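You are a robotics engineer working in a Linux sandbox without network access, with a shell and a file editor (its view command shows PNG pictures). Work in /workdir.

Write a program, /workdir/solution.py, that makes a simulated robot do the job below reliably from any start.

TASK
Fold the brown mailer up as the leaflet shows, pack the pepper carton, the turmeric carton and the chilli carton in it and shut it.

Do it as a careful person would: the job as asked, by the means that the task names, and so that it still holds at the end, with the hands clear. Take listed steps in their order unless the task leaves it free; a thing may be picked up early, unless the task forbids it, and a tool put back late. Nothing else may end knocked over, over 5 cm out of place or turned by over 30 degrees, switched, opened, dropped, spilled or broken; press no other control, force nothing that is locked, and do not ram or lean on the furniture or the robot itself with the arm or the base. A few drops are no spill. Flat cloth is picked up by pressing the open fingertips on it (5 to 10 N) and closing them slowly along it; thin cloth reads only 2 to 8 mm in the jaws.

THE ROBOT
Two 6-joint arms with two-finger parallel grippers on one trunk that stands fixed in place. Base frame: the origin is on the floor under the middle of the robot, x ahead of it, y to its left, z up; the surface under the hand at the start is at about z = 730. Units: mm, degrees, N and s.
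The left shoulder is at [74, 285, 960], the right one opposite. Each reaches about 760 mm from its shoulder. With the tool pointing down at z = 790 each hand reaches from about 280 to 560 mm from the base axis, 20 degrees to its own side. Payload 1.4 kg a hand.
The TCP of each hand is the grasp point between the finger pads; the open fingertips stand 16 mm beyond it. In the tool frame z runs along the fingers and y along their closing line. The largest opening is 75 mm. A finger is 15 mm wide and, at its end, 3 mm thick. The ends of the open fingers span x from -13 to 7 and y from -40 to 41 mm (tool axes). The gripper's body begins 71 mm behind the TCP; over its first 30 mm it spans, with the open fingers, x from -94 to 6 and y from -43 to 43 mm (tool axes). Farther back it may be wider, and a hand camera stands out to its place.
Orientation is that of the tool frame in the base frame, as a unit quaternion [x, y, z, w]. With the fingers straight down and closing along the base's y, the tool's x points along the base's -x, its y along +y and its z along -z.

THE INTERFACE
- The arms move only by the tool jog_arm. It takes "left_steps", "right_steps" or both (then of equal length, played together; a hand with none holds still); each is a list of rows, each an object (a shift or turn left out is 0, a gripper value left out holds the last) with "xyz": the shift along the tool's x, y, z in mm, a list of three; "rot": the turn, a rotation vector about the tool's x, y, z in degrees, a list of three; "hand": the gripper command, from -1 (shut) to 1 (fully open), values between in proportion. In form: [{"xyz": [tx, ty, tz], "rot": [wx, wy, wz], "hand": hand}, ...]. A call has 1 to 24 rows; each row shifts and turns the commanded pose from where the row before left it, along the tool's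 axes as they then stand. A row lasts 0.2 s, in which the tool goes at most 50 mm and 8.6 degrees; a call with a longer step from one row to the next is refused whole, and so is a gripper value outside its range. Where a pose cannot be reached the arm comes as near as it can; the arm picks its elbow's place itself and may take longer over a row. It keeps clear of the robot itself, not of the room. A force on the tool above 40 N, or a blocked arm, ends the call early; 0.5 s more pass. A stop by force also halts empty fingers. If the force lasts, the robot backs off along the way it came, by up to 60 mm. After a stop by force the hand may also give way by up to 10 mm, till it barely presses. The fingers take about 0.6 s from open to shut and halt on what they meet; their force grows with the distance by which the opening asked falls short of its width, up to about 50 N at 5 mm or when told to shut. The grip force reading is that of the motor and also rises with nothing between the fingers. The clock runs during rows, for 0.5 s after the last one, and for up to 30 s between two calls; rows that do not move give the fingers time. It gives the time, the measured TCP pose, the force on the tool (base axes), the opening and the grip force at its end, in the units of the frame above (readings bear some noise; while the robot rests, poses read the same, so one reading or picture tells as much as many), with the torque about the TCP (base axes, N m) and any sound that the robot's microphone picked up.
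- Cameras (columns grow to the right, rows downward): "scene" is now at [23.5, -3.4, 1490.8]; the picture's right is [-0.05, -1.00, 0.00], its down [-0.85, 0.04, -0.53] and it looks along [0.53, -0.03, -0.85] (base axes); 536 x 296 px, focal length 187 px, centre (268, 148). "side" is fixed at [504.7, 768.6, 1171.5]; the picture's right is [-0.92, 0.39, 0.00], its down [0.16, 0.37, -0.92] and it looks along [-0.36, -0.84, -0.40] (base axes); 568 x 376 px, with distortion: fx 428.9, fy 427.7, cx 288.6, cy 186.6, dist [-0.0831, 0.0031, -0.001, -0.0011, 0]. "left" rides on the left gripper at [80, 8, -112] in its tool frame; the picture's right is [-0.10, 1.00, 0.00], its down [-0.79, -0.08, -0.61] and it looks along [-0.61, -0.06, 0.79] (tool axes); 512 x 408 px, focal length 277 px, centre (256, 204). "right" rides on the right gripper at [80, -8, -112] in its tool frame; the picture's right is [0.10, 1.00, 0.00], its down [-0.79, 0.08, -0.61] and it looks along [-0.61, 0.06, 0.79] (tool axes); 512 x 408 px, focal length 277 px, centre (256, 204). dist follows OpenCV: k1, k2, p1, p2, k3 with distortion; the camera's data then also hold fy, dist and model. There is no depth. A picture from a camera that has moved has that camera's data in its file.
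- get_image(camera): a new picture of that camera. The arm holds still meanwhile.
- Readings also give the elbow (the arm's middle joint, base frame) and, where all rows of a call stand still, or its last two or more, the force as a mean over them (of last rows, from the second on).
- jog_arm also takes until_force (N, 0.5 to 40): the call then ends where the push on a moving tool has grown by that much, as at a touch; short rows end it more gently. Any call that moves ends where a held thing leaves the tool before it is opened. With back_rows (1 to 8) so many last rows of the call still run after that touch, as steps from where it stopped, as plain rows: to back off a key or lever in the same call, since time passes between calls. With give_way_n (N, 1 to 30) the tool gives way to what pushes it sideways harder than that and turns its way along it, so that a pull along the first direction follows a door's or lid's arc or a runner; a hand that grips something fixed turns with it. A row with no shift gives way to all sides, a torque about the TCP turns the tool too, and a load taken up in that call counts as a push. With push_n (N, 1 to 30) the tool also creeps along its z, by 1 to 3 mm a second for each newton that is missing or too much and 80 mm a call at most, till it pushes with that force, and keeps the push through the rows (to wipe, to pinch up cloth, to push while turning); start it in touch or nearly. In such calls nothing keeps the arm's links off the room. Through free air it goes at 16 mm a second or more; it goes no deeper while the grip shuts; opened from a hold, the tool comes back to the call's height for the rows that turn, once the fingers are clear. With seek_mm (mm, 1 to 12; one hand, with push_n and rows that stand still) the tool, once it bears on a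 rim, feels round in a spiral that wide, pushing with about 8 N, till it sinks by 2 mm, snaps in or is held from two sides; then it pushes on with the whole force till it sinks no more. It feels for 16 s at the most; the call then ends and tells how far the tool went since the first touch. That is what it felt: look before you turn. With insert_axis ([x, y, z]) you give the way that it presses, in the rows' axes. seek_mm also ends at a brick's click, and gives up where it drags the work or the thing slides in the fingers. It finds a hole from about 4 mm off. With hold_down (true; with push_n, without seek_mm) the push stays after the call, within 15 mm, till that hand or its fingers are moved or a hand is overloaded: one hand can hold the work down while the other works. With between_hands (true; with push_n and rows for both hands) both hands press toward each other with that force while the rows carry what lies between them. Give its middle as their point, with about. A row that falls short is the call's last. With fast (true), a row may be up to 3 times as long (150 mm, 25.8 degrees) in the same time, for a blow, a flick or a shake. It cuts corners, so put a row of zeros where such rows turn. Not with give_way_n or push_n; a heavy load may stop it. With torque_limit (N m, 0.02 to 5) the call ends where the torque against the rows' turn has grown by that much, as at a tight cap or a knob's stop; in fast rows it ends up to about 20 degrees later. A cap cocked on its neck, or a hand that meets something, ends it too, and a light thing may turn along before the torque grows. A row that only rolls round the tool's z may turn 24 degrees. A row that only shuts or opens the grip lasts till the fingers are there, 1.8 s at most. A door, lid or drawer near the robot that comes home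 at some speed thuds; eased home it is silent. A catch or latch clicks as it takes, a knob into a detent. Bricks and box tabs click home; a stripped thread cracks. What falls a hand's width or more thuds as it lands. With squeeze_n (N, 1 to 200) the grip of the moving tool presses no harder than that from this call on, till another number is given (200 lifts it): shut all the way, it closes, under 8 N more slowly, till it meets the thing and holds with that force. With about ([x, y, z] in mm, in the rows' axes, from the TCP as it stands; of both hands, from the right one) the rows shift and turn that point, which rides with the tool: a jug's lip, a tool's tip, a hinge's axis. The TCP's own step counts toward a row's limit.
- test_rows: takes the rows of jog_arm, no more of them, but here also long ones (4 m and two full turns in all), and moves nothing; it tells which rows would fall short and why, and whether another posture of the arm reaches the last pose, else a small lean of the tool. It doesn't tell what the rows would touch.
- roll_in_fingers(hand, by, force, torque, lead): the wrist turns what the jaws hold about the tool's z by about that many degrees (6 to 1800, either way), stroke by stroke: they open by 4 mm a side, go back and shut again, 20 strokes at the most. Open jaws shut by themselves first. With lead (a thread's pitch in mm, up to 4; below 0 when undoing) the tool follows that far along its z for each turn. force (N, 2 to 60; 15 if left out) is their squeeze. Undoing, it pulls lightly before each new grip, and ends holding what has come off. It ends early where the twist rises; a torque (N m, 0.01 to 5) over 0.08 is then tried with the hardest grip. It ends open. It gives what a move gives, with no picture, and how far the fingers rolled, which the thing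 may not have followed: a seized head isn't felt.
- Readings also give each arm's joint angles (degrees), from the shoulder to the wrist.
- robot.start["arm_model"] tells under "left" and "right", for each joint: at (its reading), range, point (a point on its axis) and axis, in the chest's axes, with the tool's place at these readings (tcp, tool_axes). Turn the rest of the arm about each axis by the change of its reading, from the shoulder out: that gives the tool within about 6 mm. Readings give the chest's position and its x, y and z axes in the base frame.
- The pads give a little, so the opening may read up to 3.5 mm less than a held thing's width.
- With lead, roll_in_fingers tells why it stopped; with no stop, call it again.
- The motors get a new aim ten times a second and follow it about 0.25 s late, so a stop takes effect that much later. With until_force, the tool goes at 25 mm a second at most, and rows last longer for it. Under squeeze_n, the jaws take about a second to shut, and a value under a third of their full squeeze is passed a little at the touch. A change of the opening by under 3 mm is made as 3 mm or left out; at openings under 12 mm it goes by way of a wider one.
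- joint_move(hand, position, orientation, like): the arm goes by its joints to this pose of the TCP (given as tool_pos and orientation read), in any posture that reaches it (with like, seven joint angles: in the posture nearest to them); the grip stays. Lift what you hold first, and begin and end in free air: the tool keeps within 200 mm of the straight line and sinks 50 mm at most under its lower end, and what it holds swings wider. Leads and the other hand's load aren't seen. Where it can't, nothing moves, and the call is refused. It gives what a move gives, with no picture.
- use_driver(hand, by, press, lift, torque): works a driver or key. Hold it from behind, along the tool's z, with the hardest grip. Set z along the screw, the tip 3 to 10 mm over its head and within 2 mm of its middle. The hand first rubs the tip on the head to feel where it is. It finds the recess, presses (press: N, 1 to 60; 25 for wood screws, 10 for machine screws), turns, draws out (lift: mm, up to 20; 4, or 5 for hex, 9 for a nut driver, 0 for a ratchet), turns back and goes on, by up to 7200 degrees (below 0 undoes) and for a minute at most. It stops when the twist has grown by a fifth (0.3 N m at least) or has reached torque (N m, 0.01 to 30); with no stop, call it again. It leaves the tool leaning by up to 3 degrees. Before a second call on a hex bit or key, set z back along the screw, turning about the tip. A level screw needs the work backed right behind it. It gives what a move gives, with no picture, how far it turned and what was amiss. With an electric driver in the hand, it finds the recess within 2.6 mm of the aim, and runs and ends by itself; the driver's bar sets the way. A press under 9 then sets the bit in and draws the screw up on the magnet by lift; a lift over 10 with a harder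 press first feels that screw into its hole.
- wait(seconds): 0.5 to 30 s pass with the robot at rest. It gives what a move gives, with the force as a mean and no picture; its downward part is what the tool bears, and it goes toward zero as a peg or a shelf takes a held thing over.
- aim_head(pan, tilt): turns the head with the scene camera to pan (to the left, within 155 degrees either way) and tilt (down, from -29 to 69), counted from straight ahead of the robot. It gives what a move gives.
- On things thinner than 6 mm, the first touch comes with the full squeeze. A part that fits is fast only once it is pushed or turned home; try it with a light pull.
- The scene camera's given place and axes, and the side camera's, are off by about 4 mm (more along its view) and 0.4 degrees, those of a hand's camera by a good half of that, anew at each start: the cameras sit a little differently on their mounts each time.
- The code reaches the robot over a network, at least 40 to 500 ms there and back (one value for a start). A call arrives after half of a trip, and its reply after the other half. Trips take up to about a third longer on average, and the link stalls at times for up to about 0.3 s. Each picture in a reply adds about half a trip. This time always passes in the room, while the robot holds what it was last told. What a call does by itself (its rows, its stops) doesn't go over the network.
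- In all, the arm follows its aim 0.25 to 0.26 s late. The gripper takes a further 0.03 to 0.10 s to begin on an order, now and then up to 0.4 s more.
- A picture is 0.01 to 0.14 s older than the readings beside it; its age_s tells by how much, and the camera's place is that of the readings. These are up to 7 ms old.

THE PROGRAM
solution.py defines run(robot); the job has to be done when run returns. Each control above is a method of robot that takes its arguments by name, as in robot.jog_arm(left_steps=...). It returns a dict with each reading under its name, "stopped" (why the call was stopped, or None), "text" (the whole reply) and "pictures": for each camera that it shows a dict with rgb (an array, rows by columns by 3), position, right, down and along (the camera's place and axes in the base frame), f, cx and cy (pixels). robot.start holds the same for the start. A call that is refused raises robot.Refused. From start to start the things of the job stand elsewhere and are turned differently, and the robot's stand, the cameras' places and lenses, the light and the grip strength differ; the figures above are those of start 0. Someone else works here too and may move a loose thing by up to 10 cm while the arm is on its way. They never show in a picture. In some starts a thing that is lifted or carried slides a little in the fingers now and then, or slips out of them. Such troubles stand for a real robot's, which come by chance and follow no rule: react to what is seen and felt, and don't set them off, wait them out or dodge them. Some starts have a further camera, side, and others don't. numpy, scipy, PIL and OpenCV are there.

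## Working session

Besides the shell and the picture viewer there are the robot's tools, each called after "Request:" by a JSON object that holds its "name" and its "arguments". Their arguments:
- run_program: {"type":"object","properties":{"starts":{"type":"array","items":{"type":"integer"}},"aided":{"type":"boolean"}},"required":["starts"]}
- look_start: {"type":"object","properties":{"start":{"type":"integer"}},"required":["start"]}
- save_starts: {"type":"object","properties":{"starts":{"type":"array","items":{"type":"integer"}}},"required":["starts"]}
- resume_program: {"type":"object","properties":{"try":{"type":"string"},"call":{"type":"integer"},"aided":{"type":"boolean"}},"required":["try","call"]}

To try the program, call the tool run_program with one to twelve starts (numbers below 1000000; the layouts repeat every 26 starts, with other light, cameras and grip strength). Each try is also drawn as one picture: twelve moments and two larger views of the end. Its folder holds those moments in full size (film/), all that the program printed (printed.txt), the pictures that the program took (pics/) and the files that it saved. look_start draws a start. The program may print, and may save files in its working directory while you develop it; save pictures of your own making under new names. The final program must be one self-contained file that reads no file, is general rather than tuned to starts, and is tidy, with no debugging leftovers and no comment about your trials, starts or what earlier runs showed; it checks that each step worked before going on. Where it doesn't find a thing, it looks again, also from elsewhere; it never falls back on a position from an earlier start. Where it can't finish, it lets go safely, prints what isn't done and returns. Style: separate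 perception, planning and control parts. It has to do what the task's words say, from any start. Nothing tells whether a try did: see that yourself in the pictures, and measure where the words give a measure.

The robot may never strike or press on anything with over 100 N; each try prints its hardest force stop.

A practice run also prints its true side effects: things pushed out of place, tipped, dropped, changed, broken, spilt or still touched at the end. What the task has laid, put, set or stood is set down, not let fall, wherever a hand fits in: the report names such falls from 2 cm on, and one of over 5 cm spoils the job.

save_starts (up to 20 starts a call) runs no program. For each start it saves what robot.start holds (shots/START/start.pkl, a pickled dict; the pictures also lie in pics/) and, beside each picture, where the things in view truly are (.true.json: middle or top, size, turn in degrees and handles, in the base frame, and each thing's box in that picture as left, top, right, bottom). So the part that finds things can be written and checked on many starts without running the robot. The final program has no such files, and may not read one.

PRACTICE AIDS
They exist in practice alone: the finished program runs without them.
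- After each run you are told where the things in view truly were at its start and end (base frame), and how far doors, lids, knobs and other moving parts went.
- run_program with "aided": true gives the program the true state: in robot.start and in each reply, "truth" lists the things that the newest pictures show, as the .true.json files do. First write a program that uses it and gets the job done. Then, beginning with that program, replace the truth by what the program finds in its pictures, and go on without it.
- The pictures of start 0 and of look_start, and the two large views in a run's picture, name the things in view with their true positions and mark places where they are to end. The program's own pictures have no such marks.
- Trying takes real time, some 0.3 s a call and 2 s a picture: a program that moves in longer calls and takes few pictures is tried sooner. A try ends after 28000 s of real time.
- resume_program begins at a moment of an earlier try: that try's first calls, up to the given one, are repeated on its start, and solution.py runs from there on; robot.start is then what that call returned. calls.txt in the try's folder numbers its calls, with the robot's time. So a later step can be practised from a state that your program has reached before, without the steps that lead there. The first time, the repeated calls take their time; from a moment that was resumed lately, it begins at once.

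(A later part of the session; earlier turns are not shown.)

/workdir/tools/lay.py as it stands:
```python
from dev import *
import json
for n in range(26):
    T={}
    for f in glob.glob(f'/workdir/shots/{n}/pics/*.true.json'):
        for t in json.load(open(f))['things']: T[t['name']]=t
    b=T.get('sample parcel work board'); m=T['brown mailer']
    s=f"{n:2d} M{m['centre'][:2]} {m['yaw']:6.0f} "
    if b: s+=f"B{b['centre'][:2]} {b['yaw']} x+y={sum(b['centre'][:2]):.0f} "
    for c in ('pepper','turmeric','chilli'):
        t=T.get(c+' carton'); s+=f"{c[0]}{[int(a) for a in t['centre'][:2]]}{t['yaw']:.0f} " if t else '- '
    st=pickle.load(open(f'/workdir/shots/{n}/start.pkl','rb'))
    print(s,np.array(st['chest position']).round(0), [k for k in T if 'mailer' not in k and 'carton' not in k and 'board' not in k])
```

```bash
cd /workdir; cat src/stage.py src/cartons.py src/world.py
```

```text
def way_between(first, last, count):
    """Poses along a straight, evenly turning way over the board."""
    turn = wrap(heading(last) - heading(first))
    return [pose(rot(Z, turn * t) @ first[:3, :3], first[:3, 3] + (last - first)[:3, 3] * t) for t in np.linspace(0, 1, count)]


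class Stager:
    """Picks places on the board, and how the hands stand there so that they keep clear of things and of the robot."""
    TIPS = 6
    BEST_PLACE, OVERHANG = np.array([382.0, 4.0]), 16.0
    SLOTS = [(-42, -48.5), (5, -3), (47, 43)]
    LANES = np.array([(u, v, 0) for u in range(100, 201, 20) for v in range(110, 191, 20)]
                     + [(s * u, v, 0) for s in (-1, 1) for u in range(190, 271, 20) for v in range(-45, 26, 14)])

    def __init__(self, arms, world):
        self.arms, self.world = arms, world

    def room(self, side, aim, things):
        """The least clearance of an arm at an aim, its joints' limits included."""
        arm = self.arms[side]
        q = arm.solve(replace(aim, force=np.zeros(3)))
        margin = arm.kin.margin(q)
        if margin < -10:
            return 1.5 * margin
        solids = arm.solids(q, aim.opening)
        beads, sizes = solids.beads()
        each = solids.distances(things).min(1, initial=99)
        each[:self.TIPS] += 5
        floor = (self.world.headroom(beads) - sizes)[solids.owner >= self.TIPS].min() + 4
        return min(1.5 * margin, floor, (TRUNK.distances(beads) - sizes).min() - 8, each.min())

    def gap(self, aims):
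        """How far the arms are apart at these aims."""
        right, left = (self.arms[side].solids(self.arms[side].solve(aims[side]), aims[side].opening) for side in (RIGHT, LEFT))
        beads, sizes = left.beads()
        return (right.distances(beads) - sizes).min()

    def work_place(self, at_edge=False):
        """Where the mailer faces the robot; at the edge, the right corner of its flat front wall overhangs the board."""
        board, corner = self.world.board, apply(level(0, 0, -90, 0), [70, -87, 0])
        spots = np.mgrid[-400:401, slice(1) if at_edge else slice(-9, 28, 3), :1].reshape(3, -1).T - (BOARD[1] / 2 + self.OVERHANG) * Y
        spots = (apply(board, spots) - corner)[:, :2]
        return level(*spots[np.argmin((spots - self.BEST_PLACE) ** 2 @ [3, 1])], -90, BOARD_Z + 1)

    def taken_ground(self, goal):
        """Points on the board that the blank passes on its way to a goal, or the fingers as they slide under it there."""
        points = [self.world.card(frame) for frame in way_between(self.world.mailer, goal, 9)] + [apply(goal, self.LANES)]
        points.append(apply(self.work_place(), self.LANES[self.LANES[:, 1] < 100]))
        return cKDTree(np.concatenate(points)[:, :2])

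    def in_the_way(self, goal):
        ground = self.taken_ground(goal)
        return [name for name, T in self.world.cartons.items() if ground.query(apply(T, CARTON_TOP)[:, :2])[0].min() < 14]

    def nearer_hand(self, name):
        return min(self.arms, key=lambda side: np.linalg.norm(self.arms[side].kin.base - self.world.cartons[name][:3, 3]))

    def free_spot(self, side, name, ground=None):
        """A place on the board to which a carton can be drawn straight, and where the hand can take it however it lies."""
        start, base = self.world.cartons[name][:2, 3], self.arms[side].kin.base[:2]
        spots = np.mgrid[200:720:10, -460:461:10].reshape(2, -1).T.astype(float)
        others = [apply(T, CARTON_TOP) for other, T in self.world.cartons.items() if other != name]
        things = cKDTree(np.concatenate([self.world.card()] + others)[:, :2])
        lines = start + (spots - start)[:, None] * np.linspace(0.1, 1, 10)[:, None]
        length = np.linalg.norm(spots - start, axis=1)
        needs = [self.world.board_margin(spots) - 42, length - 30, things.query(lines)[0].min(1) - min(42, things.query(start)[0] - 4)]
        if ground:
            needs.append(ground.query(spots)[0] - 60)
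        wishes = [spots[:, 0] - 320, 515 - np.linalg.norm(spots - base, axis=1), things.query(spots)[0] - 70]
        score = 10 * np.minimum(needs, 0).sum(0) + np.minimum(np.min(wishes, 0), 25) * (0.3 if ground else 1) - 0.06 * length
        return spots[np.argmax(score)]

    def facing(self, side, point):
        """A frame on the board whose v points away from an arm's foot."""
        out = point[:2] - self.arms[side].kin.base[:2]
        return level(*point[:2], np.degrees(np.arctan2(out[1], out[0])) - 90, BOARD_Z)

    def carton_pull(self, side, name, goal):
        """A fingertip on a carton's top, where it lies and at its goal."""
        first, things = self.world.cartons[name][:2, 3], self.world.obstacles(but=name)

        def finger(point, lean, camera):
            aim = Hand(self.facing(side, point), side, lean, camera, LOWEST)(0, 0, CARTON[2])
            room = min(self.room(side, way, things) for way in (aim.moved(-8 * Z), aim.opened(60).backed(55)))
            return min(room, 14) - 0.05 * np.hypot(*lean) - 0.02 * abs(camera + 90), aim

        leans = [(u, v) for u in (0, -25, 25) for v in range(-60, 41, 10)]
        ends = first, goal + unit(goal - first) * (12 + 0.06 * np.linalg.norm(goal - first))
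        pairs = [[max((finger(end, lean, camera) for lean in leans), key=lambda f: f[0]) for end in ends] for camera in (-90, -30, -150, 10)]
        return [aim for _, aim in max(pairs, key=lambda pair: min(pair[0][0], pair[1][0]))]

    def carton_hold(self, side, frame, lean, opening):
        return Hand(frame, side, lean=(0, -lean), camera=-90, opening=opening)(0, -3, 0)

    def carton_grip(self, side, name):
        """How far the hand leans, and its aim, to take a carton across its width; None where there is no room for it."""
        things, options = self.world.obstacles(but=name), []
        for lean in (22, 27, 32, 37):
            for half in (0, 180):
                aim = self.carton_hold(side, self.world.cartons[name] @ pose(rot(Z, half)), lean, 66)
                room = min(self.room(side, aim.moved(z * Z), things) for z in (0, 45))
                options.append((min(room, 12) - 0.1 * abs(lean - 34), lean, aim))
        room, *grip = max(options, key=lambda option: option[0])
        return grip if room > 4 else None

    def held_carton(self, aim, lean):
        """The pose of a carton in a hand at an aim."""
        return aim.pose() @ inv(self.carton_hold(RIGHT, np.eye(4), lean, 0).pose())

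    def carton_place(self, side, lean, nudge=0.0):
        """Aims over the first free slot, down in it and at its end. Near a wall the carton is tilted."""
        packed = [apply(inv(self.world.mailer), T[:3, 3])[0] for name, T in self.world.cartons.items() if self.world.in_box(name)]
        down, home = max(self.SLOTS, key=lambda slot: min([abs(slot[1] - u) for u in packed] + [30]))

        def hold(u, lift):
            tilt = np.clip((abs(u) - 32) * 0.75, 0, 14)
            frame = self.world.mailer @ pose(rot(Y, -np.sign(u) * tilt), [u, 6, 9.5 + lift + tilt / 3])
            return self.carton_hold(side, frame, lean, 30)

        return hold(down + nudge, 72), hold(down + nudge, 1.5), hold(home, 0)

    def drag(self, goal):
        """The way of the blank in one stroke towards a goal, and of the two fingertips that press on it."""
        first, turn = self.world.mailer, wrap(heading(goal) - heading(self.world.mailer))
        pivot = pose(p=[0, 60, 0])
        strokes = int(np.ceil(abs(turn) / 50 + 1e-6))
        frames = [F @ inv(pivot) for F in way_between(first @ pivot, goal @ pivot, 6 * strokes + 1)[:7]]
        across = frames[3][1, :3]
        ring = 12 * np.array([(np.cos(a), np.sin(a), 0) for a in np.arange(8) * np.pi / 4])
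        things, options = self.world.obstacles(), []
        for v, half, left, camera in product((0, 30, 60, 100, 140), (110, 90, 70), (0, 25, 50), (-70, -40)):
            spots = {s: v * Y + (left - s * half) * across for s in self.arms}
            if any((panel_at(spot + ring) < 0).any() for spot in spots.values()):
                continue
            ways = {s: [Hand(level(*apply(F, spot)[:2], -90, BOARD_Z + 1), s, (7, -6), camera, LOWEST)(0, 0, 1) for F in frames]
                    for s, spot in spots.items()}
            ends = [{s: way[k] for s, way in ways.items()} for k in (0, -1)]
            room = [min(self.room(s, aim, things), self.world.board_margin(aim.point) - 14) for end in ends for s, aim in end.items()]
            room += [self.gap(end) - 18 for end in ends]
            options.append((min(*room, 12) + 0.06 * half - 0.01 * (v + left) - 0.002 * camera, ways))
        return frames[-1], max(options, key=lambda option: option[0])[1]

    def viewpoint(self, side, frame, spot, lean, camera, distance):
        """An aim at which a spot of a frame lies in the clear upper part of a hand's picture."""
        return Hand(frame, side, lean, camera, np.array([80, -8, -112]) + distance * unit([-0.36, 0.03, 0.93]), 75)(*spot)

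    def aside(self, side):
        """A hand out of the head's view of the board."""
        return Hand(level(300, 0, -90, BOARD_Z), side, lean=(10, -10), opening=75)(430, -20, 240)

    def at_rest(self, side):
        """A hand beside the mailer, out of the other's way."""
        return Hand(level(*self.world.mailer[:2, 3], -90, BOARD_Z), side, lean=(20, -10), camera=-60, opening=75)(190, -30, 130)


class CartonFinder:
    """Finds the cartons on the board by their colour against the wood, and fits a box's outline to each."""
    COLOURS = {'pepper': (-0.35, -0.06), 'turmeric': (-0.02, 0.57), 'chilli': (0.65, 0.01)}
    MIDDLE = BOARD_Z + CARTON[2] / 2

    def __init__(self, picture, world):
        self.picture, self.world = picture, world
        self.pixels = np.dstack(np.indices(picture.free.shape)[::-1]).astype(float)
        ground = picture.on_plane(self.pixels, BOARD_Z)
        way = np.linalg.norm(ground - picture.camera[:3, 3], axis=2)
        self.known = (picture.free > 0.5) & (world.board_margin(ground) > 3 + 0.008 * way)
        self.pixel_area = (way / picture.f) ** 2
        chroma = -np.diff(picture.logs, axis=2)
        self.chroma = chroma - (np.median(chroma[self.known], axis=0) if self.known.any() else 0)

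    def blob(self, name):
        """The outline of the largest patch of a carton's colour, or None."""
        colour = np.array(self.COLOURS[name])
        along, across = (self.chroma @ axis / (colour @ colour) for axis in (colour, [-colour[1], colour[0]]))
        mask = np.uint8(self.known & (along > 0.55) & (np.abs(across) < 0.45 * along))
        size = 1 + 2 * int(5 / np.sqrt(np.median(self.pixel_area[mask > 0]))) if mask.any() else 1
        count, labels = cv2.connectedComponents(cv2.dilate(mask, np.ones((size, size))))
        areas = np.bincount(labels.ravel(), (mask * self.pixel_area).ravel(), count)
        return cv2.convexHull(np.int32(self.pixels[(labels == areas.argmax()) & (mask > 0)])) if areas.max() > 350 else None

    def outline(self, x):
        corners, _ = self.picture.project(apply(level(*x, self.MIDDLE), CARTON_CORNERS))
        return cv2.convexHull(np.float32(corners))[:, 0]

    def cover(self, x, pixels):
        """How much of each pixel a carton at (x, y, yaw) covers."""
        hull = self.outline(x)
        normals = (np.roll(hull, -1, 0) - hull) @ [[0, 1], [-1, 0]]
        normals /= np.linalg.norm(normals, axis=1, keepdims=True)
        return np.clip((pixels @ normals.T - (hull * normals).sum(1)).min(1) + 0.5, 0, 1)

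    def find(self, name):
        """By how many millimetres a carton's pose may be off, and that pose; or None."""
        picture, hull = self.picture, self.blob(name)
        if hull is None:
            return None
        patch = cv2.fillConvexPoly(np.zeros(self.known.shape, np.uint8), hull, 1) > 0
        centre = picture.on_plane(self.pixels[patch].mean(0), self.MIDDLE)
        points = picture.on_plane(self.pixels, self.MIDDLE + 6)
        near = np.linalg.norm(points - centre, axis=2) < 75
        stride = max(1, int(np.sqrt(near.sum() / 5000)))
        near &= (self.pixels % stride == 0).all(2)
        frames = [self.world.mailer @ F for F in panel_frames(self.world.angles).values()]
        unseen = ~self.known[near] | covered(points[near], picture.camera[:3, 3], frames)
        votes, pixels = np.where(patch[near], 1.0, np.where(unseen, -0.03, -1.0)), self.pixels[near]
        score = lambda x: 100 * self.cover(x, pixels) @ votes / patch[near].sum()
        x, fit = max((climb(score, [*centre[:2], yaw], [6, 6, 12], 5) for yaw in (0, 60, 120)), key=lambda found: found[1])
        shown = patch.sum() / cv2.contourArea(self.outline(x))
        doubt = np.sqrt(self.pixel_area[patch].mean()) + 40 * max(0.0, 0.8 - shown) + 0.2 * max(0.0, 88 - fit)
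        return (doubt, level(*x, self.MIDDLE)) if fit > 60 and shown > 0.2 else None


class Eyes:
    """Takes pictures and keeps the world up to date with them."""

    def __init__(self, robot, arms, world):
        self.robot, self.arms, self.world = robot, arms, world
        self.tracker = Tracker(arms, world)

    def picture(self, side=None, carton=None):
        """A picture from a hand's camera or the head's, without the robot and a carton that it holds."""
        arm = self.arms.get(side)
        name = arm.name if arm else 'scene'
        picture = Picture(self.robot.get_image(camera=name)['pictures'][name], arm)
        picture.hide(TRUNK)
        for other in self.arms.values():
            picture.hide(other.solids(other.joints(), other.width))
        if carton is not None:
            picture.hide(Solids([carton], [CARTON / 2], [3.0]))
        return picture

    def find_blank(self, scene):
        """Looks all over the head's picture for the board and the flat blank."""
        view = TopView(scene, BOARD_Z)
        if self.world.board is None:
            self.world.board, _ = view.find_board()
        self.world.mailer = view.find_blank(self.world)[0] @ pose(p=Z)
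        self.tracker.loosen(6, 2)
        return self.tracker.update([scene])

    def find_mailer(self, scene):
        """Looks in the head's picture for the mailer as it was last folded."""
        self.world.mailer = level(*next(self.tracker.hunt([scene])), BOARD_Z + 1)
        return True

    def find_cartons(self, pictures, names=CartonFinder.COLOURS, doubt=np.inf):
        """Notes the cartons that these pictures show, and tells by how much each may be off."""
        finders, doubts = [CartonFinder(picture, self.world) for picture in pictures], {}
        for name in names:
            if found := [sight for finder in finders if (sight := finder.find(name)) and sight[0] < doubt]:
                doubts[name], self.world.cartons[name] = min(found, key=lambda sight: sight[0])
        return doubts


def panel_points(step=9.0):
    """Points spread over each panel and along its rim."""
    out = {}
    for name, (_, _, _, outline) in PANELS.items():
        rim = [a + (b - a) * t for a, b in zip(outline, np.roll(outline, -1, 0))
               for t in np.arange(0, 1, step / max(step, np.linalg.norm(b - a)))]
        lo, hi = outline.min(0), outline.max(0)
        contour = outline[:, :2].astype(np.float32)
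        grid = [(u, v, 0.0) for u in np.arange(lo[0], hi[0], 1.6 * step) for v in np.arange(lo[1], hi[1], 1.6 * step)
                if cv2.pointPolygonTest(contour, (float(u), float(v)), True) > 4]
        out[name] = np.array(rim + grid)
    return out


PANEL_POINTS = panel_points()
SUFFIX = {RIGHT: 'R', LEFT: 'L'}
LOWEST = 'the lowest corner of the fingertips'
BOARD, BOARD_Z, BOARD_THICKNESS = np.array([900.0, 360.0]), 740.0, 10.0
CARTON = np.array([40.0, 62.0, 17.0])
CARTON_TOP = np.array([(u, v, 0.5) for u in (-0.5, 0, 0.5) for v in (-0.5, -0.17, 0.17, 0.5)]) * CARTON
CARTON_CORNERS = np.array([(u, v, z) for u in (-0.5, 0.5) for v in (-0.5, 0.5) for z in (-0.5, 0.5)]) * CARTON


class World:
    """What is known of the things on the board. The board's y points away from the robot."""
    LEAFLET_GAP, LEAFLET_LEAN = 28.0, np.radians(30)

    def __init__(self):
        self.board = self.mailer = None
        self.angles = {name: 0.0 for name in PANELS if name != 'base'}
        self.cartons = {}

    def board_margin(self, points):
        """How far inside the board's edge these points are."""
        return (BOARD / 2 - np.abs((points[..., :2] - self.board[:2, 3]) @ self.board[:2, :2])).min(-1)

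    def headroom(self, points):
        """How far points are above the board and in front of the leaflet, which leans back behind its far edge."""
        if self.board is None:
            return points[:, 2] - BOARD_Z
        _, y, z = apply(inv(self.board), points).T
        return np.minimum(z, (BOARD[1] / 2 + self.LEAFLET_GAP - y) * np.cos(self.LEAFLET_LEAN) + z * np.sin(self.LEAFLET_LEAN))

    def card(self, frame=None):
        """Points all over the mailer, where it is or at another pose."""
        frame, folds = self.mailer if frame is None else frame, panel_frames(self.angles)
        return np.concatenate([apply(frame @ folds[name], points) for name, points in PANEL_POINTS.items()])

    def obstacles(self, but=None):
        """Points on all that stands above the board, with one carton left out."""
        points = [np.zeros((0, 3)) if self.mailer is None else self.card()]
        points = np.concatenate(points + [apply(T, CARTON_TOP) for name, T in self.cartons.items() if name != but])
        return points[points[:, 2] > BOARD_Z + 4]

    def in_box(self, name):
        return name in self.cartons and (np.abs(apply(inv(self.mailer), self.cartons[name][:3, 3])[:2]) < [70, 32]).all()

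    def locked(self, side):
        """Whether a side wall stands by itself: one that is not latched springs half open."""
        return self.angles['outer' + SUFFIX[side]] > 80

    def free_to_roll(self, side):
        """Whether a side wall would pass the lid's wing, and its top come down on the back ear and not shut it out."""
        wing = 'wing' + SUFFIX[side]
        return self.angles['back'] > 79 and apply(panel_frames(self.angles)[wing], PANEL_POINTS[wing])[:, 1].min() > 41

    def loose_flaps(self):
        """The creases that a passing hand can turn."""
        ears = [ear + S for side, S in SUFFIX.items() for ear in ('fear', 'bear') if not self.locked(side)]
        return ['lid', 'tuck', 'wingR', 'wingL'] + ears + ['front', 'back'] * (len(ears) == 4)


class Hand:
    """Aims of one hand, given in a frame and written for the right hand: the left one's are mirrored in u."""

    def __init__(self, frame, side, lean=(0, 0), camera=-45.0, tip=TIP, opening=0.0):
        self.frame, self.side = frame, side
        self.usual = dict(lean=lean, camera=camera, tip=tip, opening=opening)

    def __call__(self, u, v, z, force=(0, 0, 0), **changes):
        style = {**self.usual, **changes}
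        (lean_u, lean_v), s = style['lean'], self.side
        camera = style['camera'] if s == RIGHT else 180 - style['camera']
        R = from_rotvec([-lean_v, s * lean_u, 0]) @ rot(Z, camera) @ np.diag([1.0, -1.0, -1.0])
        if style['tip'] is LOWEST:
            tip = TIP + np.clip(-8 * R[2], -1, 1) * [7, 3 + style['opening'] / 2, 0]
        else:
            tip = np.array(style['tip'], float) * [1, s, 1]
        F = self.frame[:3, :3]
        return Aim(apply(self.frame, [s * u, v, z]), F @ R, tip, F @ (np.array(force, float) * [s, 1, 1]), float(style['opening']))
```

```bash
cd /workdir; cat src/arms.py src/strokes.py src/main.py
```

```text
RIGHT, LEFT = 1, -1
TIP = np.array([0.0, 0.0, 16.0])


class Trouble(Exception):
    """A step that cannot be carried on as planned."""


class NoWay(Trouble):
    """A place to which a hand finds no way."""


class Failure(Exception):
    """A step that did not work for all its tries."""


@dataclass
class Aim:
    """Where a point of the hand shall be, how the hand is turned and opened, and how hard it pushes there."""
    point: np.ndarray
    R: np.ndarray
    tip: np.ndarray = field(default_factory=TIP.copy)
    force: np.ndarray = field(default_factory=lambda: np.zeros(3))
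    opening: float = 0.0

    def pose(self):
        return pose(self.R, self.point - self.R @ self.tip)

    def moved(self, shift):
        return replace(self, point=self.point + shift, force=np.zeros(3))

    def backed(self, way):
        return self.moved(-way * self.R[:, 2])

    def opened(self, opening):
        return replace(self, opening=float(opening))

    def towards(self, goal, t):
        mix = lambda a, b: a + (b - a) * t
        return Aim(mix(self.point, goal.point), self.R @ from_rotvec(t * rotvec(self.R.T @ goal.R)),
                   mix(self.tip, goal.tip), mix(self.force, goal.force), mix(self.opening, goal.opening))


class Arm:
    """One arm: its geometry as calibrated, and what it was last told."""
    STIFFNESS = np.array([280.0, 280.0, 280.0, 22.0, 20.0, 15.0])
    USUAL = np.array([10.0, 40.0, 95.0, 35.0, 75.0, 0.0])

    def __init__(self, side, start):
        self.side = side
        self.name = 'right' if side == RIGHT else 'left'
        self.kin = Kinematics(start['arm_model'][self.name], np.array(start['chest position']))
        self.shape = ArmShape(self.kin, side)
        along, right = unit([-0.61, 0.061 * side, 0.792]), unit([0.1 * side, 1, 0])
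        self.eye_design = pose(np.column_stack([right, np.cross(along, right), along]), [80, -8 * side, -111.5])
        self.set_errors(np.zeros(24))
        self.read(start)
        self.sent_opening = self.width
        self.forget()

    def set_errors(self, errors):
        """Six numbers each: the foot's pose, the joints' offsets, how these change with the angle, and the camera's seat."""
        self.errors = errors
        foot, self.zeros, self.slopes, seat = errors.reshape(4, 6)
        self.mount = nudge(self.kin.base, foot)
        self.eye = self.eye_design @ nudge(np.zeros(3), seat)

    def recalibrate(self, errors):
        """Takes a new calibration; the hand stays where it is, so its aim changes."""
        q = self.solve(replace(self.aim, force=np.zeros(3)))
        self.set_errors(errors)
        T = self.pose_at(q)
        self.aim = replace(self.aim, point=apply(T, self.aim.tip), R=T[:3, :3])

    def swing(self, q):
        return np.sin(np.radians(q - self.USUAL))

    def offsets(self, q):
        return self.zeros + self.slopes * self.swing(q)

    def read(self, reply):
        n = self.name
        self.reading = pose(Rot.from_quat(reply[n + '_orientation']).as_matrix(), reply[n + '_tool_pos'])
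        self.width = reply[n + '_gripper_width']
        self.force = np.array(reply.get(n + '_mean force', reply[n + '_contact_force']))

    def forget(self):
        """Take the measured pose for the commanded one."""
        self.command = self.reading.copy()
        self.rest_at(self.joints(), self.sent_opening)

    def rest_at(self, q, opening):
        T = self.pose_at(q)
        self.aim = Aim(apply(T, TIP), T[:3, :3], opening=opening)

    def joints(self):
        return self.kin.ik(self.reading)

    def pose_at(self, q):
        return self.mount @ self.kin.fk(q + self.offsets(q))

    def where(self, tip=None):
        """Where a point of the hand is by the readings."""
        return apply(self.pose_at(self.joints()), self.aim.tip if tip is None else tip)

    def solve(self, aim):
        """The joint command for an aim, its push included."""
        q = self.kin.ik(inv(self.mount) @ aim.pose())
        if aim.force.any():
            q = q + np.degrees(self.kin.torques(q, apply(inv(self.mount), aim.point), aim.force) / self.STIFFNESS)
        return q - self.offsets(q - self.offsets(q))

    def margin(self, aim):
        return self.kin.margin(self.solve(aim))

    def nearest(self, aim):
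        """The aim, with the hand leaned about its point as little as the joints need."""
        if self.margin(aim) > 1.5:
            return aim
        leaned = lambda turn: replace(aim, R=from_rotvec(turn) @ aim.R)
        turn, _ = climb(lambda turn: min(self.margin(leaned(turn)), 2) - 0.2 * np.linalg.norm(turn), np.zeros(3), [4, 4, 4])
        return leaned(turn) if np.linalg.norm(turn) < 11 else aim

    def solids(self, q, opening):
        return self.shape.solids(q + self.offsets(q), opening, self.mount)


class Driver:
    """Turns aims and joint paths into the robot's rows."""
    ROWS, ROW_MM, ROW_DEG = 24, 48.0, 8.3

    def __init__(self, robot):
        self.robot = robot
        self.arms = {side: Arm(side, robot.start) for side in (RIGHT, LEFT)}
        self.heard = ''

    def note(self, reply):
        for arm in self.arms.values():
            arm.read(reply)
        self.reply = reply
        self.heard += str(reply.get('heard') or '')

    def sounds(self):
        """What was heard since this was last asked."""
        heard, self.heard = self.heard, ''
        return heard

    def move(self, ways, speed=60.0, rest=0):
        """Each hand goes through its aims on straight lines; the hands pass aims of the same number together."""
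        ways = {s: [self.arms[s].nearest(aim) for aim in (w if isinstance(w, list) else [w])] for s, w in ways.items()}
        count = max(map(len, ways.values()))
        ways = {s: [self.arms[s].aim] + w + w[-1:] * (count - len(w)) for s, w in ways.items()}
        paths = {s: [] for s in ways}
        for k in range(count):
            rows = max(self.rows_between(w[k], w[k + 1], speed) for w in ways.values())
            for s, w in ways.items():
                for t in np.arange(1, rows + 1) / rows:
                    aim = w[k].towards(w[k + 1], t)
                    q = self.arms[s].solve(aim)
                    if self.arms[s].kin.margin(q) < 0:
                        raise NoWay(f'the {self.arms[s].name} hand does not reach {aim.point.round()}')
                    paths[s].append((q, aim.opening))
        self.play(paths, rest)
        for s, w in ways.items():
            self.arms[s].aim = w[-1]

    @staticmethod
    def rows_between(a, b, speed):
        way = np.linalg.norm(b.point - a.point) + np.linalg.norm(b.force - a.force) + abs(b.opening - a.opening) / 3
        return max(1, int(np.ceil(max(way / (0.2 * speed), np.linalg.norm(rotvec(a.R.T @ b.R)) / 6.0) - 1e-6)))

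    def play(self, paths, rest=0):
        """Runs lists of (joint angles, opening), one entry a row or more where the step is too long."""
        count = max(map(len, paths.values())) + rest
        paths = {s: p + p[-1:] * (count - len(p)) for s, p in paths.items()}
        rows = {s: [] for s in paths}
        for k in range(count):
            poses = {s: self.arms[s].kin.fk(p[k][0]) for s, p in paths.items()}
            steps = {s: inv(self.arms[s].command) @ T for s, T in poses.items()}
            parts = 1 + int(max(self.haste(D, paths[s][max(k - 1, 0)][0], paths[s][k][0]) for s, D in steps.items()))
            for s, D in steps.items():
                rows[s] += self.split(self.arms[s], D, parts, paths[s][k][1], paths[s][-1][1])
                self.arms[s].command = poses[s]
        total = len(next(iter(rows.values())))
        size = int(np.ceil(total / np.ceil(total / self.ROWS)))
        for k in range(0, total, size):
            self.note(self.robot.jog_arm(**{self.arms[s].name + '_steps': r[k:k + size] for s, r in rows.items()}))
            hitch = self.reply['stopped'] or next((key for key in self.reply if 'out of reach' in key), None)
            if hitch:
                for s in rows:
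                    self.arms[s].sent_opening = self.arms[s].width
                    self.arms[s].forget()
                raise (Trouble if self.reply['stopped'] else NoWay)(hitch)

    def haste(self, step, before, after):
        """How many rows a step is worth; an elbow that is almost straight has to go slowly."""
        elbow = 5 * abs(after[2] - before[2]) / max(min(before[2], after[2]), 20)
        return max(np.linalg.norm(step[:3, 3]) / self.ROW_MM, np.linalg.norm(rotvec(step[:3, :3])) / self.ROW_DEG, elbow)

    @staticmethod
    def split(arm, D, parts, opening, last_opening):
        turn = rotvec(D[:3, :3]) / parts
        rows = [{'xyz': (from_rotvec(turn * k).T @ D[:3, 3] / parts).round(4).tolist(), 'rot': turn.round(5).tolist()}
                for k in range(parts)]
        change = abs(opening - arm.sent_opening)
        if change >= 3 or (change > 0.5 and opening == last_opening):
            rows[0]['hand'] = float(np.clip(opening / 37.5 - 1, -1, 1))
            arm.sent_opening = opening
        return rows

    def wait(self, seconds):
        self.note(self.robot.wait(seconds=seconds))


@dataclass
class Key:
    """An aim of the working hand, and the crease angles to expect when it is there."""
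    aim: Aim
    angles: dict = field(default_factory=dict)


def polar(hand, hinge, out):
    """Aims about a level crease: radius, fold angle and the push that the crease needs."""
    hinge, out = np.array([*hinge, 0.0]), np.array([*out, 0.0])

    def at(radius, angle, push=0.0, **style):
        c, s = np.cos(np.radians(angle)), np.sin(np.radians(angle))
        return hand(*(hinge + radius * (c * out + s * Z)), force=push * (c * Z - s * out), **style)
    return at


class Strokes:
    """The ways of the fingers for each fold, laid out on the mailer as it was last seen.

    Card springs back to a little over half of its fold, so each crease is folded almost flat to leave it square."""
    CLAMP_Z = 20.0

    def __init__(self, world):
        self.world = world

    def hand(self, side, **style):
        return Hand(self.world.mailer, side, **style)

    def press(self, side, u, v, lean, camera):
        return self.hand(side, lean=lean, camera=camera, tip=LOWEST)(u, v, 1, force=(0, 0, -15))

    def flap_press(self, side):
        """Both fingertips, wide apart, on a side flap: they keep the blank from turning."""
        return self.hand(side, lean=(40, 0), camera=0, tip=(7, 0, 16), opening=54)(160, 0, 1, force=(0, 0, -22))

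    def wall_grip(self, side, u, lean, frame=None):
        """The front wall between the fingers."""
        return Hand(self.world.mailer if frame is None else frame, side, (lean, 0), 0, (0, 0, 0))(u, -46, 37)

    def tipped(self, aim, side, angle):
        """An aim that rides with the mailer as this is tipped over its bottom edge on one side."""
        T = turn_about(apply(self.world.mailer, [side * 85, 0, 0]), self.world.mailer[:3, 1], side * angle)
        return replace(aim, point=apply(T, aim.point) + 2 * Z, R=T[:3, :3] @ aim.R, force=np.zeros(3))

    def front_wall(self):
        """Under the corner that overhangs the board; up and over; and back."""
        hand = self.hand(RIGHT, lean=(5, -16), camera=0, tip=(2, 0, 16))
        at = polar(hand, (70, -46), (0, -1))
        fold = lambda *angles: [Key(at(39, angle), {'front': angle}) for angle in angles]
        return ([Key(hand(70, -114, 18)), Key(hand(70, -112, -9)), Key(hand(70, -87, -8))] + fold(10, 32, 55),
                fold(75, 95, 115, 135, 148, 158), fold(140, 115, 90) + [Key(at(45, 60), {'front': 88})])

    def behind_back(self, radius, angle, push, lean, back, lid=0):
        at = polar(self.hand(RIGHT, camera=-90, tip=(4, 0, 16)), (52, 46), (0, 1))
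        return Key(at(radius, angle, push, lean=lean), {'back': back, 'lid': lid})

    def under_lid(self, u, v, z, lean=(54, -4), back=0, lid=0, wing=0):
        return Key(self.hand(RIGHT, lean=lean, camera=-90, tip=(4, 0, 16))(u, v, z), {'back': back, 'lid': lid, 'wingR': wing})

    def lid_lift(self):
        """From under the wing up to past square, back, and out to the right."""
        under, behind = self.under_lid, self.behind_back
        return [under(78, 149, 11, (54, -4), 12, 5, 28), under(54, 143, 26, (54, -2), 25, 8, 44), under(52, 128, 56, (53, 2), 38, 12, 40),
                under(52, 104, 76, (52, 6), 52, 16, 28), *self.back_rise(), behind(74, 114, 2.5, (36, 8), 110, 6), behind(76, 85, 0, (46, 12), 80),
                behind(78, 62, 0, (50, 10), 62), under(52, 114, 42, (52, 6), 53, 0, 23), under(150, 136, 40, (52, 2), 53, 0, 23)]

    def back_rise(self):
        behind = self.behind_back
        return [behind(78, 66, 2, (50, 10), 62, 12), behind(76, 85, 2.2, (46, 12), 80, 14), behind(75, 105, 2.5, (40, 10), 100, 10)]

    def back_wall(self):
        """In behind the back wall and up; over until the lid lies on the base; and away."""
        under, behind, back = self.under_lid, self.behind_back, self.world.angles['back']
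        way_in = [under(150, 136, 40, (52, 2), back, 0, 23), behind(78, min(back - 20, 50), 0, (52, 6), back)]
        over = [behind(56, 141, 4, (20, 3), 140, 6), behind(45, 151, 6, (14, 0), 150), behind(44, 155, 7, (12, 0), 154, -5)]
        away = [behind(48, 140, 0, (24, 5), 135), behind(46, 110, 0, (42, 10), 108), behind(44, 85, 0, (48, 14), 88), behind(44, 60, 0, (48, 14), 88),
                under(135, 78, 45, (48, 14), 88, 0, 18)]
        return way_in + self.back_rise() + [behind(72, 125, 3, (30, 6), 120, 8)], over, away

    def ear(self, side, wall):
        """A fingertip's way round an ear's crease, and away. The back wall gives, the less the lower its ear is pressed."""
        rest, ear, keys = self.world.angles[wall], wall[0] + 'ear', []
        if wall == 'front':
            table = [(-45, rest, (34, -73), (28, -3), 0), (0, rest, (36, -73), (32, -3), 0), (45, rest, (38, -73), (38, 0), 0),
                     (90, rest, (40, -73), (38, 0), 0), (130, rest, (41, -73), (34, 0), -10), (168, rest, (39, -73), (32, 0), -20)]
        else:
            start = min(self.world.angles[ear + SUFFIX[side]] - 28, -45)
            table = [(start, rest, (29, 70), (42, 8), -90), (0, rest + 2, (29, 69), (44, 4), -90), (45, 87, (30, 65), (54, -10), -100),
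                     (90, 86, (32, 61), (56, -22), -111), (125, 80, (34, 58), (53, -35), -123), (166, 74, (34, 58), (51, -41), -128)]
        for angle, tilt, (radius, v), lean, camera in table:
            frame = panel_frames({wall: tilt, ear + 'R': angle})[ear + 'R']
            aim = self.hand(side, lean=lean, camera=camera)(*apply(frame, [83 + radius, v, -4]), force=frame[:3, 2] * max(angle, 0) / 70)
            keys.append(Key(aim, {wall: tilt, ear + SUFFIX[side]: max(angle, 0)}))
        return keys, [keys[4], Key(keys[4].aim.backed(60), {wall: rest if wall == 'front' else 80, ear + SUFFIX[side]: 90})]

    def side_wall(self, side):
        """The inner finger's way under a side flap, up and over; then both fingers close on the double wall."""
        hand, S = self.hand(side, camera=-90, lean=(45, -10)), SUFFIX[side]

        def key(outer, over, lean, opening=0.0):
            frame = panel_frames({'outerR': outer, 'topR': over / 2, 'innerR': over / 2})['innerR']
            aim = hand(*apply(frame, [178, -6, -2]), force=frame[:3, 2] * min(over, 80) / 35, lean=lean, opening=opening, tip=(0, opening / 2 + 1, 16))
            return Key(aim, {'outer' + S: outer, 'top' + S: over / 2, 'inner' + S: over / 2})

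        under = [hand(228, -10, 24), hand(214, -10, 7), hand(180, -8, 7)]
        roll = [key(8, 6, (45, -10)), key(22, 20, (45, -14)), key(45, 41, (42, -20)), key(68, 60, (34, -26), 20), key(85, 80, (24, -28), 50),
                key(86, 110, (20, -28), 50)]
        shut = [Key(hand(79, -6, 27, lean=(10, -28), opening=26)), Key(self.wall_clamp(side, 0, 24), {'outer' + S: 90, 'top' + S: 88, 'inner' + S: 92})]
        return under, roll, shut

    def over_wall(self, side):
        """The inner finger's way onto a side wall that has sprung half open."""
        hand = self.hand(side, camera=-90, lean=(34, -28), opening=50, tip=(0, 26, 16))
        return [Key(hand(u, -6, z)) for u, z in ((98, 80), (92, 58), (55, 56))]

    def wall_clamp(self, side, tilt, opening=0, force=(0, 0, 0)):
        """A side wall between the fingers, which are tilted inwards: the outer one lies on its top, the inner one presses its foot."""
        slant = np.radians(tilt)
        beyond = (52 - self.CLAMP_Z) * np.tan(slant)
        u = 88 + beyond - max(opening, 8 + beyond) / 2 / np.cos(slant)
        return self.hand(side, camera=-90, lean=(-tilt, -28))(u, -6, self.CLAMP_Z, opening=opening, force=force)

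    def row_push(self, side):
        """With a side wall between the open fingers, the inner one goes down along it and pushes the cartons off it."""
        hand, end = self.hand(side, camera=-90, lean=(0, -32), opening=44, tip=(0, 22, 16)), 65 - 3 * side
        way = [hand(u, -1, z) for u, z in ((68, 32), (80, 28), (80, 11), (end, 11), (end + 5, 24))]
        return [way[0].backed(55), *way, way[-1].backed(65)]

    def lid_frame(self, slope, back=None):
        """The frame of the lid's crease: u along it, z along the lid and v out of its outer face."""
        back = np.radians(self.world.angles['back'] if back is None else back)
        return self.world.mailer @ pose(rot(X, slope - 90), [0, 46 + 52 * np.cos(back), 52 * np.sin(back)])

    def lid_hand(self, side, slope):
        return Hand(self.lid_frame(slope), side, lean=(70, 0), camera=0)

    def lid_grip(self, side, slope, opening=0.0):
        """The lid between the fingers, from its side."""
        return self.lid_hand(side, slope)(59, 0, 29, opening=opening)

    def lid_release(self, side, slope):
        """The front finger gives way to the wing as it springs back, and the hand draws off sideways."""
        hand = self.lid_hand(side, slope)
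        wide, out = hand(59, 2, 29, tip=(0, -28, 16), opening=56), hand.frame[:3, 1]
        return [hand(59, 0, 29), wide, wide.backed(45).moved(4 * out), wide.backed(75).moved(8 * out)]

    def wing(self, side, slope):
        """The back finger's way round a wing's crease; it ends with the wing squeezed flat onto the lid."""
        hand, wing = self.lid_hand(side, slope), 'wing' + SUFFIX[side]

        def key(angle, radius, opening):
            c, s = np.cos(np.radians(angle)), np.sin(np.radians(angle))
            push = max(angle, 0) / 55 * (opening > 30)
            return Key(hand(77 + radius * c + 2 * s, 2 * c - radius * s, 44 - max(angle - 90, 0) / 7, force=(-push * s, -push * c, 0),
                            tip=(0, opening / 2 + 1, 16), opening=opening), {wing: max(angle, 0)})

        return [key(-40, 32, 50), key(0, 32, 50), key(45, 32, 52), key(90, 32, 56), key(125, 31, 52), key(150, 27, 34), key(165, 22, 16),
                Key(self.lid_grip(side, slope), {wing: 172})]

    def tuck(self, side, slope, tuck, opening, lean=0, push=0.0, inward=0.0):
        """The front finger on the tuck's outer face, with the other finger behind the lid."""
        lid, c, s = self.lid_frame(slope), np.cos(np.radians(tuck)), np.sin(np.radians(tuck))
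        point = apply(lid, [0, 2 * c - 33 * s, 90 - inward + 33 * c + 2 * s])
        hand = Hand(pose(self.world.mailer[:3, :3] @ rot(X, lean), point), side, (25, 0), 0, (7, opening / 2 + 1, 16), opening)
        return Key(replace(hand(12, 0, 0), force=-push * lid[:3, :3] @ [0, c, s]), {'lid': slope - self.world.angles['back'], 'tuck': max(tuck, 0)})

    def lid_top(self, side, slope, opening, lean, force):
        """The back finger on the lid's outer face."""
        frame = pose(self.world.mailer[:3, :3] @ rot(X, lean), apply(self.lid_frame(slope), [0, 1.5, 58]))
        aim = Hand(frame, side, (25, 0), 0, (7, -opening / 2 - 1, 16), opening)(12, 0, 0)
        return Key(replace(aim, force=-force * Z), {'lid': slope - self.world.angles['back'], 'tuck': 92})


def run(robot):
    job = Job(robot)
    try:
        job.work()
    except (Failure, Trouble, robot.Refused) as failure:
        print(f'Not done: {failure}, and the steps after it.')
        job.give_up()
```

```bash
cd /workdir; cat src/x_dev.py; cat /tmp/e1.py; python3 tools/lay.py
```

```text
import pickle, zlib, time, traceback, sys
np.set_printoptions(suppress=True, precision=1, linewidth=160)
TRUE_NAMES = {'front wall': 'front', 'back wall': 'back', 'lid': 'lid', 'tuck flap': 'tuck'}
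for _s in ('left', 'right'):
    for _a, _b in (('front ear', 'fear'), ('back ear', 'bear'), ('lid wing', 'wing'), ('outer wall', 'outer'), ('wall top', 'top'), ('inner wall', 'inner')):
        TRUE_NAMES[f'{_s} {_a}'] = _b + _s[0].upper()


class Stop(Exception):
    pass


class Spy:
    """Wraps the robot: logs calls and keeps the newest truth."""
    def __init__(self, robot):
        self.robot, self.start, self.Refused = robot, robot.start, robot.Refused
        self.things, self.log, self.last, self.before, self.fresh = {}, [], robot.start, 0, set()
        self.see(robot.start)

    def see(self, r):
        for t in r.get('truth') or []:
            self.things[t['name']] = t

    def __getattr__(self, name):
        def call(**k):
            r = getattr(self.robot, name)(**k)
            self.see(r)
            if 'time' in r: self.last = r
            keep = {a: b for a, b in r.items() if a not in ('text', 'pictures')}
            if name == 'get_image':
                self.fresh |= {t['name'] for t in r.get('truth') or []}
                shot = r['pictures'][k['camera']]
                if shot: keep['shot'] = {a: b for a, b in shot.items() if a != 'rgb'}
            self.log.append(dict(call=name, args=k, reply=keep))
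            return r
        return call

    def calls(self):
        return self.before + len(self.log)

    def angles(self):
        return {TRUE_NAMES[n[13:]]: t['now'] for n, t in self.things.items() if 'now' in t and n[13:] in TRUE_NAMES}

    def pose(self, name, z):
        t = self.things[name]
        return level(t['centre'][0], t['centre'][1], t['yaw'], z)


def state_of(job):
    tr = job.eyes.tracker
    return dict(arms={s: (a.command, a.aim.__dict__, a.sent_opening, a.errors, a.reading, a.width) for s, a in job.arms.items()},
                world=pickle.loads(pickle.dumps(job.world.__dict__)), cov=tr.cov.copy(), fits=dict(tr.fits),
                own={k: v for k, v in job.__dict__.items() if isinstance(v, (int, float, str, bool, set, type(None))) and not k.startswith('x_')})


def restore(job, state):
    job.world.__dict__.update(state['world'])
    job.__dict__.update(state['own'])
    job.eyes.tracker.cov, job.eyes.tracker.fits = state['cov'], state['fits']
    for s, (command, aim, opening, errors, reading, width) in state['arms'].items():
        a = job.arms[s]
        a.set_errors(errors)
        a.command, a.aim, a.sent_opening, a.reading, a.width = command, Aim(**aim), opening, reading, width


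class DevJob(Job):
    def __init__(self, robot):
        self.spy = Spy(robot)
        self.x_mock = type(robot).__name__ == 'Mock'
        super().__init__(self.spy)
        self.shown, self.looks, self.trace, self.x_depth = {}, [], open('trace.txt', 'w'), 0
        if self.x_mock:
            return robot.attach(self)
        eyes, tracker = self.eyes, self.eyes.tracker
        picture, update, find, play = eyes.picture, tracker.update, eyes.find_cartons, self.driver.play

        def picture2(side=None, *a):
            p = picture(side, *a)
            p.call, p.readings = len(self.spy.log) - 1, {s: (a.reading, a.width) for s, a in self.arms.items()}
            return p

        def update2(pictures, far=False):
            state, unsure = state_of(self), [n for n, d in tracker.doubts(tracker.cov).items() if d > 3]
            t0 = time.process_time()
            ok = update(pictures, far)
            fresh = {TRUE_NAMES.get(n[13:]) for n in self.spy.fresh}
            self.looks.append(dict(state=state, pictures=[(p.call, p.arm and p.arm.side, p.readings) for p in pictures], things=dict(self.spy.things), fresh=fresh, ok=ok))
            s = f'look{len(self.looks) - 1} {"".join(p.arm.name[0] if p.arm else "s" for p in pictures)} {tracker.share:.2f}{" FAR" * far}{"" if ok else " REJECTED"} {time.process_time() - t0:.1f}s'
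            if ok and 'brown mailer' in self.spy.things:
                D, A, doubts = inv(self.spy.pose('brown mailer', 741)) @ self.world.mailer, self.spy.angles(), tracker.doubts(tracker.cov)
                s += f' dM{np.r_[D[:2, 3], heading(D)]}'
                s += ''.join(f' {n}{"" if n in fresh else "?"}={A[n]:.0f}:{self.world.angles[n] - A[n]:+.0f}' + (f'~{doubts[n]:.0f}' if doubts[n] > 3 else '')
                             for n in A if n in unsure or (n in fresh and abs(self.world.angles[n] - A[n]) > 4))
                self.spy.fresh = set()
            self.say(s, False)
            return ok

        def find2(pictures, *a, **k):
            found = find(pictures, *a, **k)
            s = 'cartons'
            for n, d in found.items():
                s += f' {n} ~{d:.0f}'
                if n + ' carton' in self.spy.things:
                    T = self.spy.pose(n + ' carton', 748)
                    D, B = inv(T) @ self.world.cartons[n], inv(self.spy.pose('brown mailer', 741)) @ T
                    s += f' at{T[:2, 3]} d{np.r_[(self.world.cartons[n] - T)[:2, 3], wrap(2 * heading(D)) / 2]}'
                    if np.abs(B[:2, 3]).max() < 80: s += f' BOX{np.r_[B[:2, 3], wrap(2 * heading(B)) / 2, self.spy.things[n + " carton"]["centre"][2]]}'
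            self.say(s, False)
            return found

        def play2(*a):
            try:
                play(*a)
            finally:
                st = [f for f in traceback.extract_stack() if f.name not in ('play2', 'move', 'ensure', '<lambda>', 'stroke')]
                self.say('/'.join(f.name for f in st[-2:]))

        eyes.picture, tracker.update, eyes.find_cartons, self.driver.play = picture2, update2, find2, play2

    def say(self, tag, moved=True):
        s = f"#{self.spy.calls()} {self.spy.last['time']:.0f}s {tag}"
        if moved and 'brown mailer' in self.spy.things:
            ang = {n: a for n, a in self.spy.angles().items() if abs(a - self.shown.get(n, 0)) > 1.6}
            self.shown.update(ang)
            t, M = self.spy.things['brown mailer'], self.world.mailer
            s += f" M{t['centre'][0]:.0f},{t['centre'][1]:.0f},{t['yaw']:.0f}" + (f" tilt{t['tilt']}" if t['tilt'] else '') + ''.join(f' {n}={a:.0f}' for n, a in ang.items())
            for side, arm in self.arms.items():
                if M is not None and (arm.name + '_steps') in self.spy.log[-1]['args'] and 'reach' not in tag:
                    f = np.array([side, 1, 1])
                    s += f" |{arm.name[0]} {(apply(inv(M), arm.where()) * f).round(0)} e{(M[:3, :3].T @ (arm.where() - arm.aim.point) * f).round(0) if 0 else ''} F{(M[:3, :3].T @ arm.force * f).round(0)} w{arm.width:.0f}".replace('. ', ' ').replace('.]', ']').replace(' e ', ' ')
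            if self.spy.last.get('heard'): s += f" HEARD {self.spy.last['heard']}"
        print(s, file=self.trace, flush=True)

    def ensure(self, what, done, action, tries=3):
        def action2():
            n = self.spy.calls()
            if self.x_mock:
                print('==', what)
            else:
                self.say(f'== {what}', False)
                if self.x_depth == 1:
                    print(f"#{n} {self.spy.last['time']:.0f}s {what}")
                    pickle.dump(dict(state_of(self), things=self.spy.things, calls=n, model=self.spy.start['arm_model'], key=self.spy.last['left_tool_pos']), open(f'cp_{n:03d}.pkl', 'wb'))
            if STOP and STOP in what:
                raise Stop()
            try:
                action()
            except Trouble as t:
                self.say(f'TROUBLE {t}', False)
                raise
        self.x_depth += 1
        try:
            super().ensure(what, done, action2, tries)
        finally:
            self.x_depth -= 1

    def save(self):
        pickle.dump({'log': self.spy.log, 'start': {k: v for k, v in self.spy.start.items() if k != 'pictures'}, 'looks': self.looks, 'before': self.spy.before}, open('log.pkl', 'wb'))


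def run(robot):
    states = pickle.loads(zlib.decompress(bytes.fromhex(RESUME))) if RESUME else []
    state = min(states, key=lambda s: np.abs(np.subtract(s['key'], robot.start['left_tool_pos'])).sum()) if states else None
    if state:
        robot.start.setdefault('arm_model', state['model'])
        robot.start['truth'] = list(state['things'].values())
    job = DevJob(robot)
    if state:
        restore(job, state)
        job.spy.before = state['calls']
    try:
        (EXPERIMENT or Job.work)(job)
        print('ALL DONE', job.spy.last['time'])
    except Stop:
        print('stopped', job.spy.last['time'])
    except Exception:
        print("CRASH", " < ".join(f"{f.name}:{f.lineno}" for f in traceback.extract_tb(sys.exc_info()[2])[::-1][:6]), repr(sys.exc_info()[1]))
    if not job.x_mock:
        job.save()
def EXPERIMENT(job):
    ensure = job.ensure
    def ensure2(what, done, action, tries=3):
        try:
            ensure(what, done, action, 1 if 'shutting' in what or 'standing' in what else min(tries, 2) if 'packing' in what or 'rolling' in what else tries)
        except Failure:
            if 'standing' not in what: raise
    job.ensure = ensure2
    try:
        job.work()
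    finally:
        if not job.x_mock:
            for c in ('scene', 'left', 'right'):
                job.robot.get_image(camera=c)
            print(job.spy.angles())
 0 M[237.0, -30.0]    -90 B[305.0, -30.0] -90.0 x+y=275 p[276, 310]-164 t[217, -333]-117 c[354, -392]95  [ -0.  -0. 960.] []
 1 M[401.0, 5.0]    -45 p[256, 248]-132 t[552, -187]-11 c[677, -146]-64  [  0.   0. 960.] []
 2 M[472.0, -66.0]    -45 p[385, 172]-72 t[704, -135]-22 c[714, -325]-17  [  0.  -0. 960.] []
 3 M[472.0, -66.0]    -45 B[520.0, -18.0] -45.0 x+y=502 p[310, 218]-2 t[591, -317]116 c[670, -124]160  [  0.   0. 960.] []
 4 M[472.0, -66.0]    -45 p[397, 173]-70 t[610, -318]28 c[689, -200]-80  [ -0.  -0. 960.] []
 5 M[441.0, 36.0]    -25 B[520.0, 53.0] -45.0 x+y=573 p[313, 301]-17 t[615, -208]-98 c[750, -226]1  [ -0.  -0. 960.] []
 6 M[472.0, 5.0]    -45 B[520.0, 53.0] -45.0 x+y=573 p[269, 75]-117 t[670, -270]139 c[755, -199]-151  [  0.  -0. 960.] []
 7 M[401.0, -66.0]    -45 B[449.0, -18.0] -45.0 x+y=431 p[216, 96]106 t[538, -317]134 c[593, -133]124  [ -0.  -0. 960.] []
 8 M[472.0, 5.0]    -45 B[520.0, 53.0] -45.0 x+y=573 p[339, 243]-136 t[742, -218]161 c[639, -236]69  [  0.   0. 960.] []
 9 M[472.0, 5.0]    -45 B[520.0, 53.0] -45.0 x+y=573 p[313, 271]-69 t[637, -268]-89 c[715, -231]35  [ -0.   0. 960.] []
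10 M[400.0, 29.0]   -171 B[449.0, -18.0] -45.0 x+y=431 p[184, 120]-130 t[544, -255]122 c[629, -329]107  [ -0.   0. 960.] []
11 M[435.0, -63.0]    -46 p[272, 220]31 t[694, -294]-10 c[658, -108]100  [ -0.  -0. 960.] []
12 M[401.0, 5.0]    -45 B[449.0, 53.0] -45.0 x+y=502 p[269, 255]-87 t[562, -238]147 c[467, -187]124  [ -0.   0. 960.] []
13 M[401.0, -66.0]    -45 B[449.0, -18.0] -45.0 x+y=431 p[216, 7]-156 t[617, -248]51 c[595, -140]114  [  0.  -0. 960.] []
14 M[432.0, -94.0]    -18 B[438.0, -10.0] -45.0 x+y=428 p[230, 196]140 t[706, -233]90 c[591, -336]142  [ -0.  -0. 960.] []
15 M[366.0, -30.0]    -45 p[209, 223]76 t[601, -270]161 c[641, -203]-148  [ -0.  -0. 960.] []
16 M[401.0, 5.0]    -45 B[449.0, 53.0] -45.0 x+y=502 p[242, 271]150 t[604, -281]-44 c[632, -90]-102  [ -0.   0. 960.] []
17 M[348.0, -14.0]    -45 B[365.0, 63.0] -45.0 x+y=428 p[234, 255]75 t[630, -144]52 c[526, -233]124  [ -0.  -0. 960.] []
18 M[499.0, -104.0]    -47 B[487.0, 8.0] -45.0 x+y=495 p[331, 228]-5 t[676, -260]-31 c[768, -223]61  [  0.  -0. 960.] []
19 M[401.0, -66.0]    -45 p[339, 158]103 t[580, -308]59 c[676, -245]-128  [  0.   0. 960.] []
20 M[453.0, 17.0]    -45 B[501.0, 65.0] -45.0 x+y=566 p[248, 286]-171 t[707, -219]-176 c[738, -125]-68  [  0.   0. 960.] []
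21 M[409.0, -74.0]    -45 B[457.0, -26.0] -45.0 x+y=431 p[229, 222]46 t[668, -263]-64 c[479, -267]117  [ -0.   0. 960.] []
22 M[472.0, 5.0]    -45 B[520.0, 53.0] -45.0 x+y=573 p[330, 288]-161 t[609, -233]159 c[763, -155]-72  [  0.  -0. 960.] []
23 M[472.0, -66.0]    -45 B[520.0, -18.0] -45.0 x+y=502 p[371, 169]134 t[725, -185]-118 c[712, -289]156  [  0.   0. 960.] []
24 M[436.0, -30.0]    -45 B[484.0, 18.0] -45.0 x+y=502 p[238, 180]-33 t[572, -260]92 c[666, -293]81  [ -0.   0. 960.] []
25 M[401.0, 5.0]    -45 B[449.0, 53.0] -45.0 x+y=502 p[210, 288]-141 t[602, -138]123 c[713, -145]73  [  0.  -0. 960.] []
```

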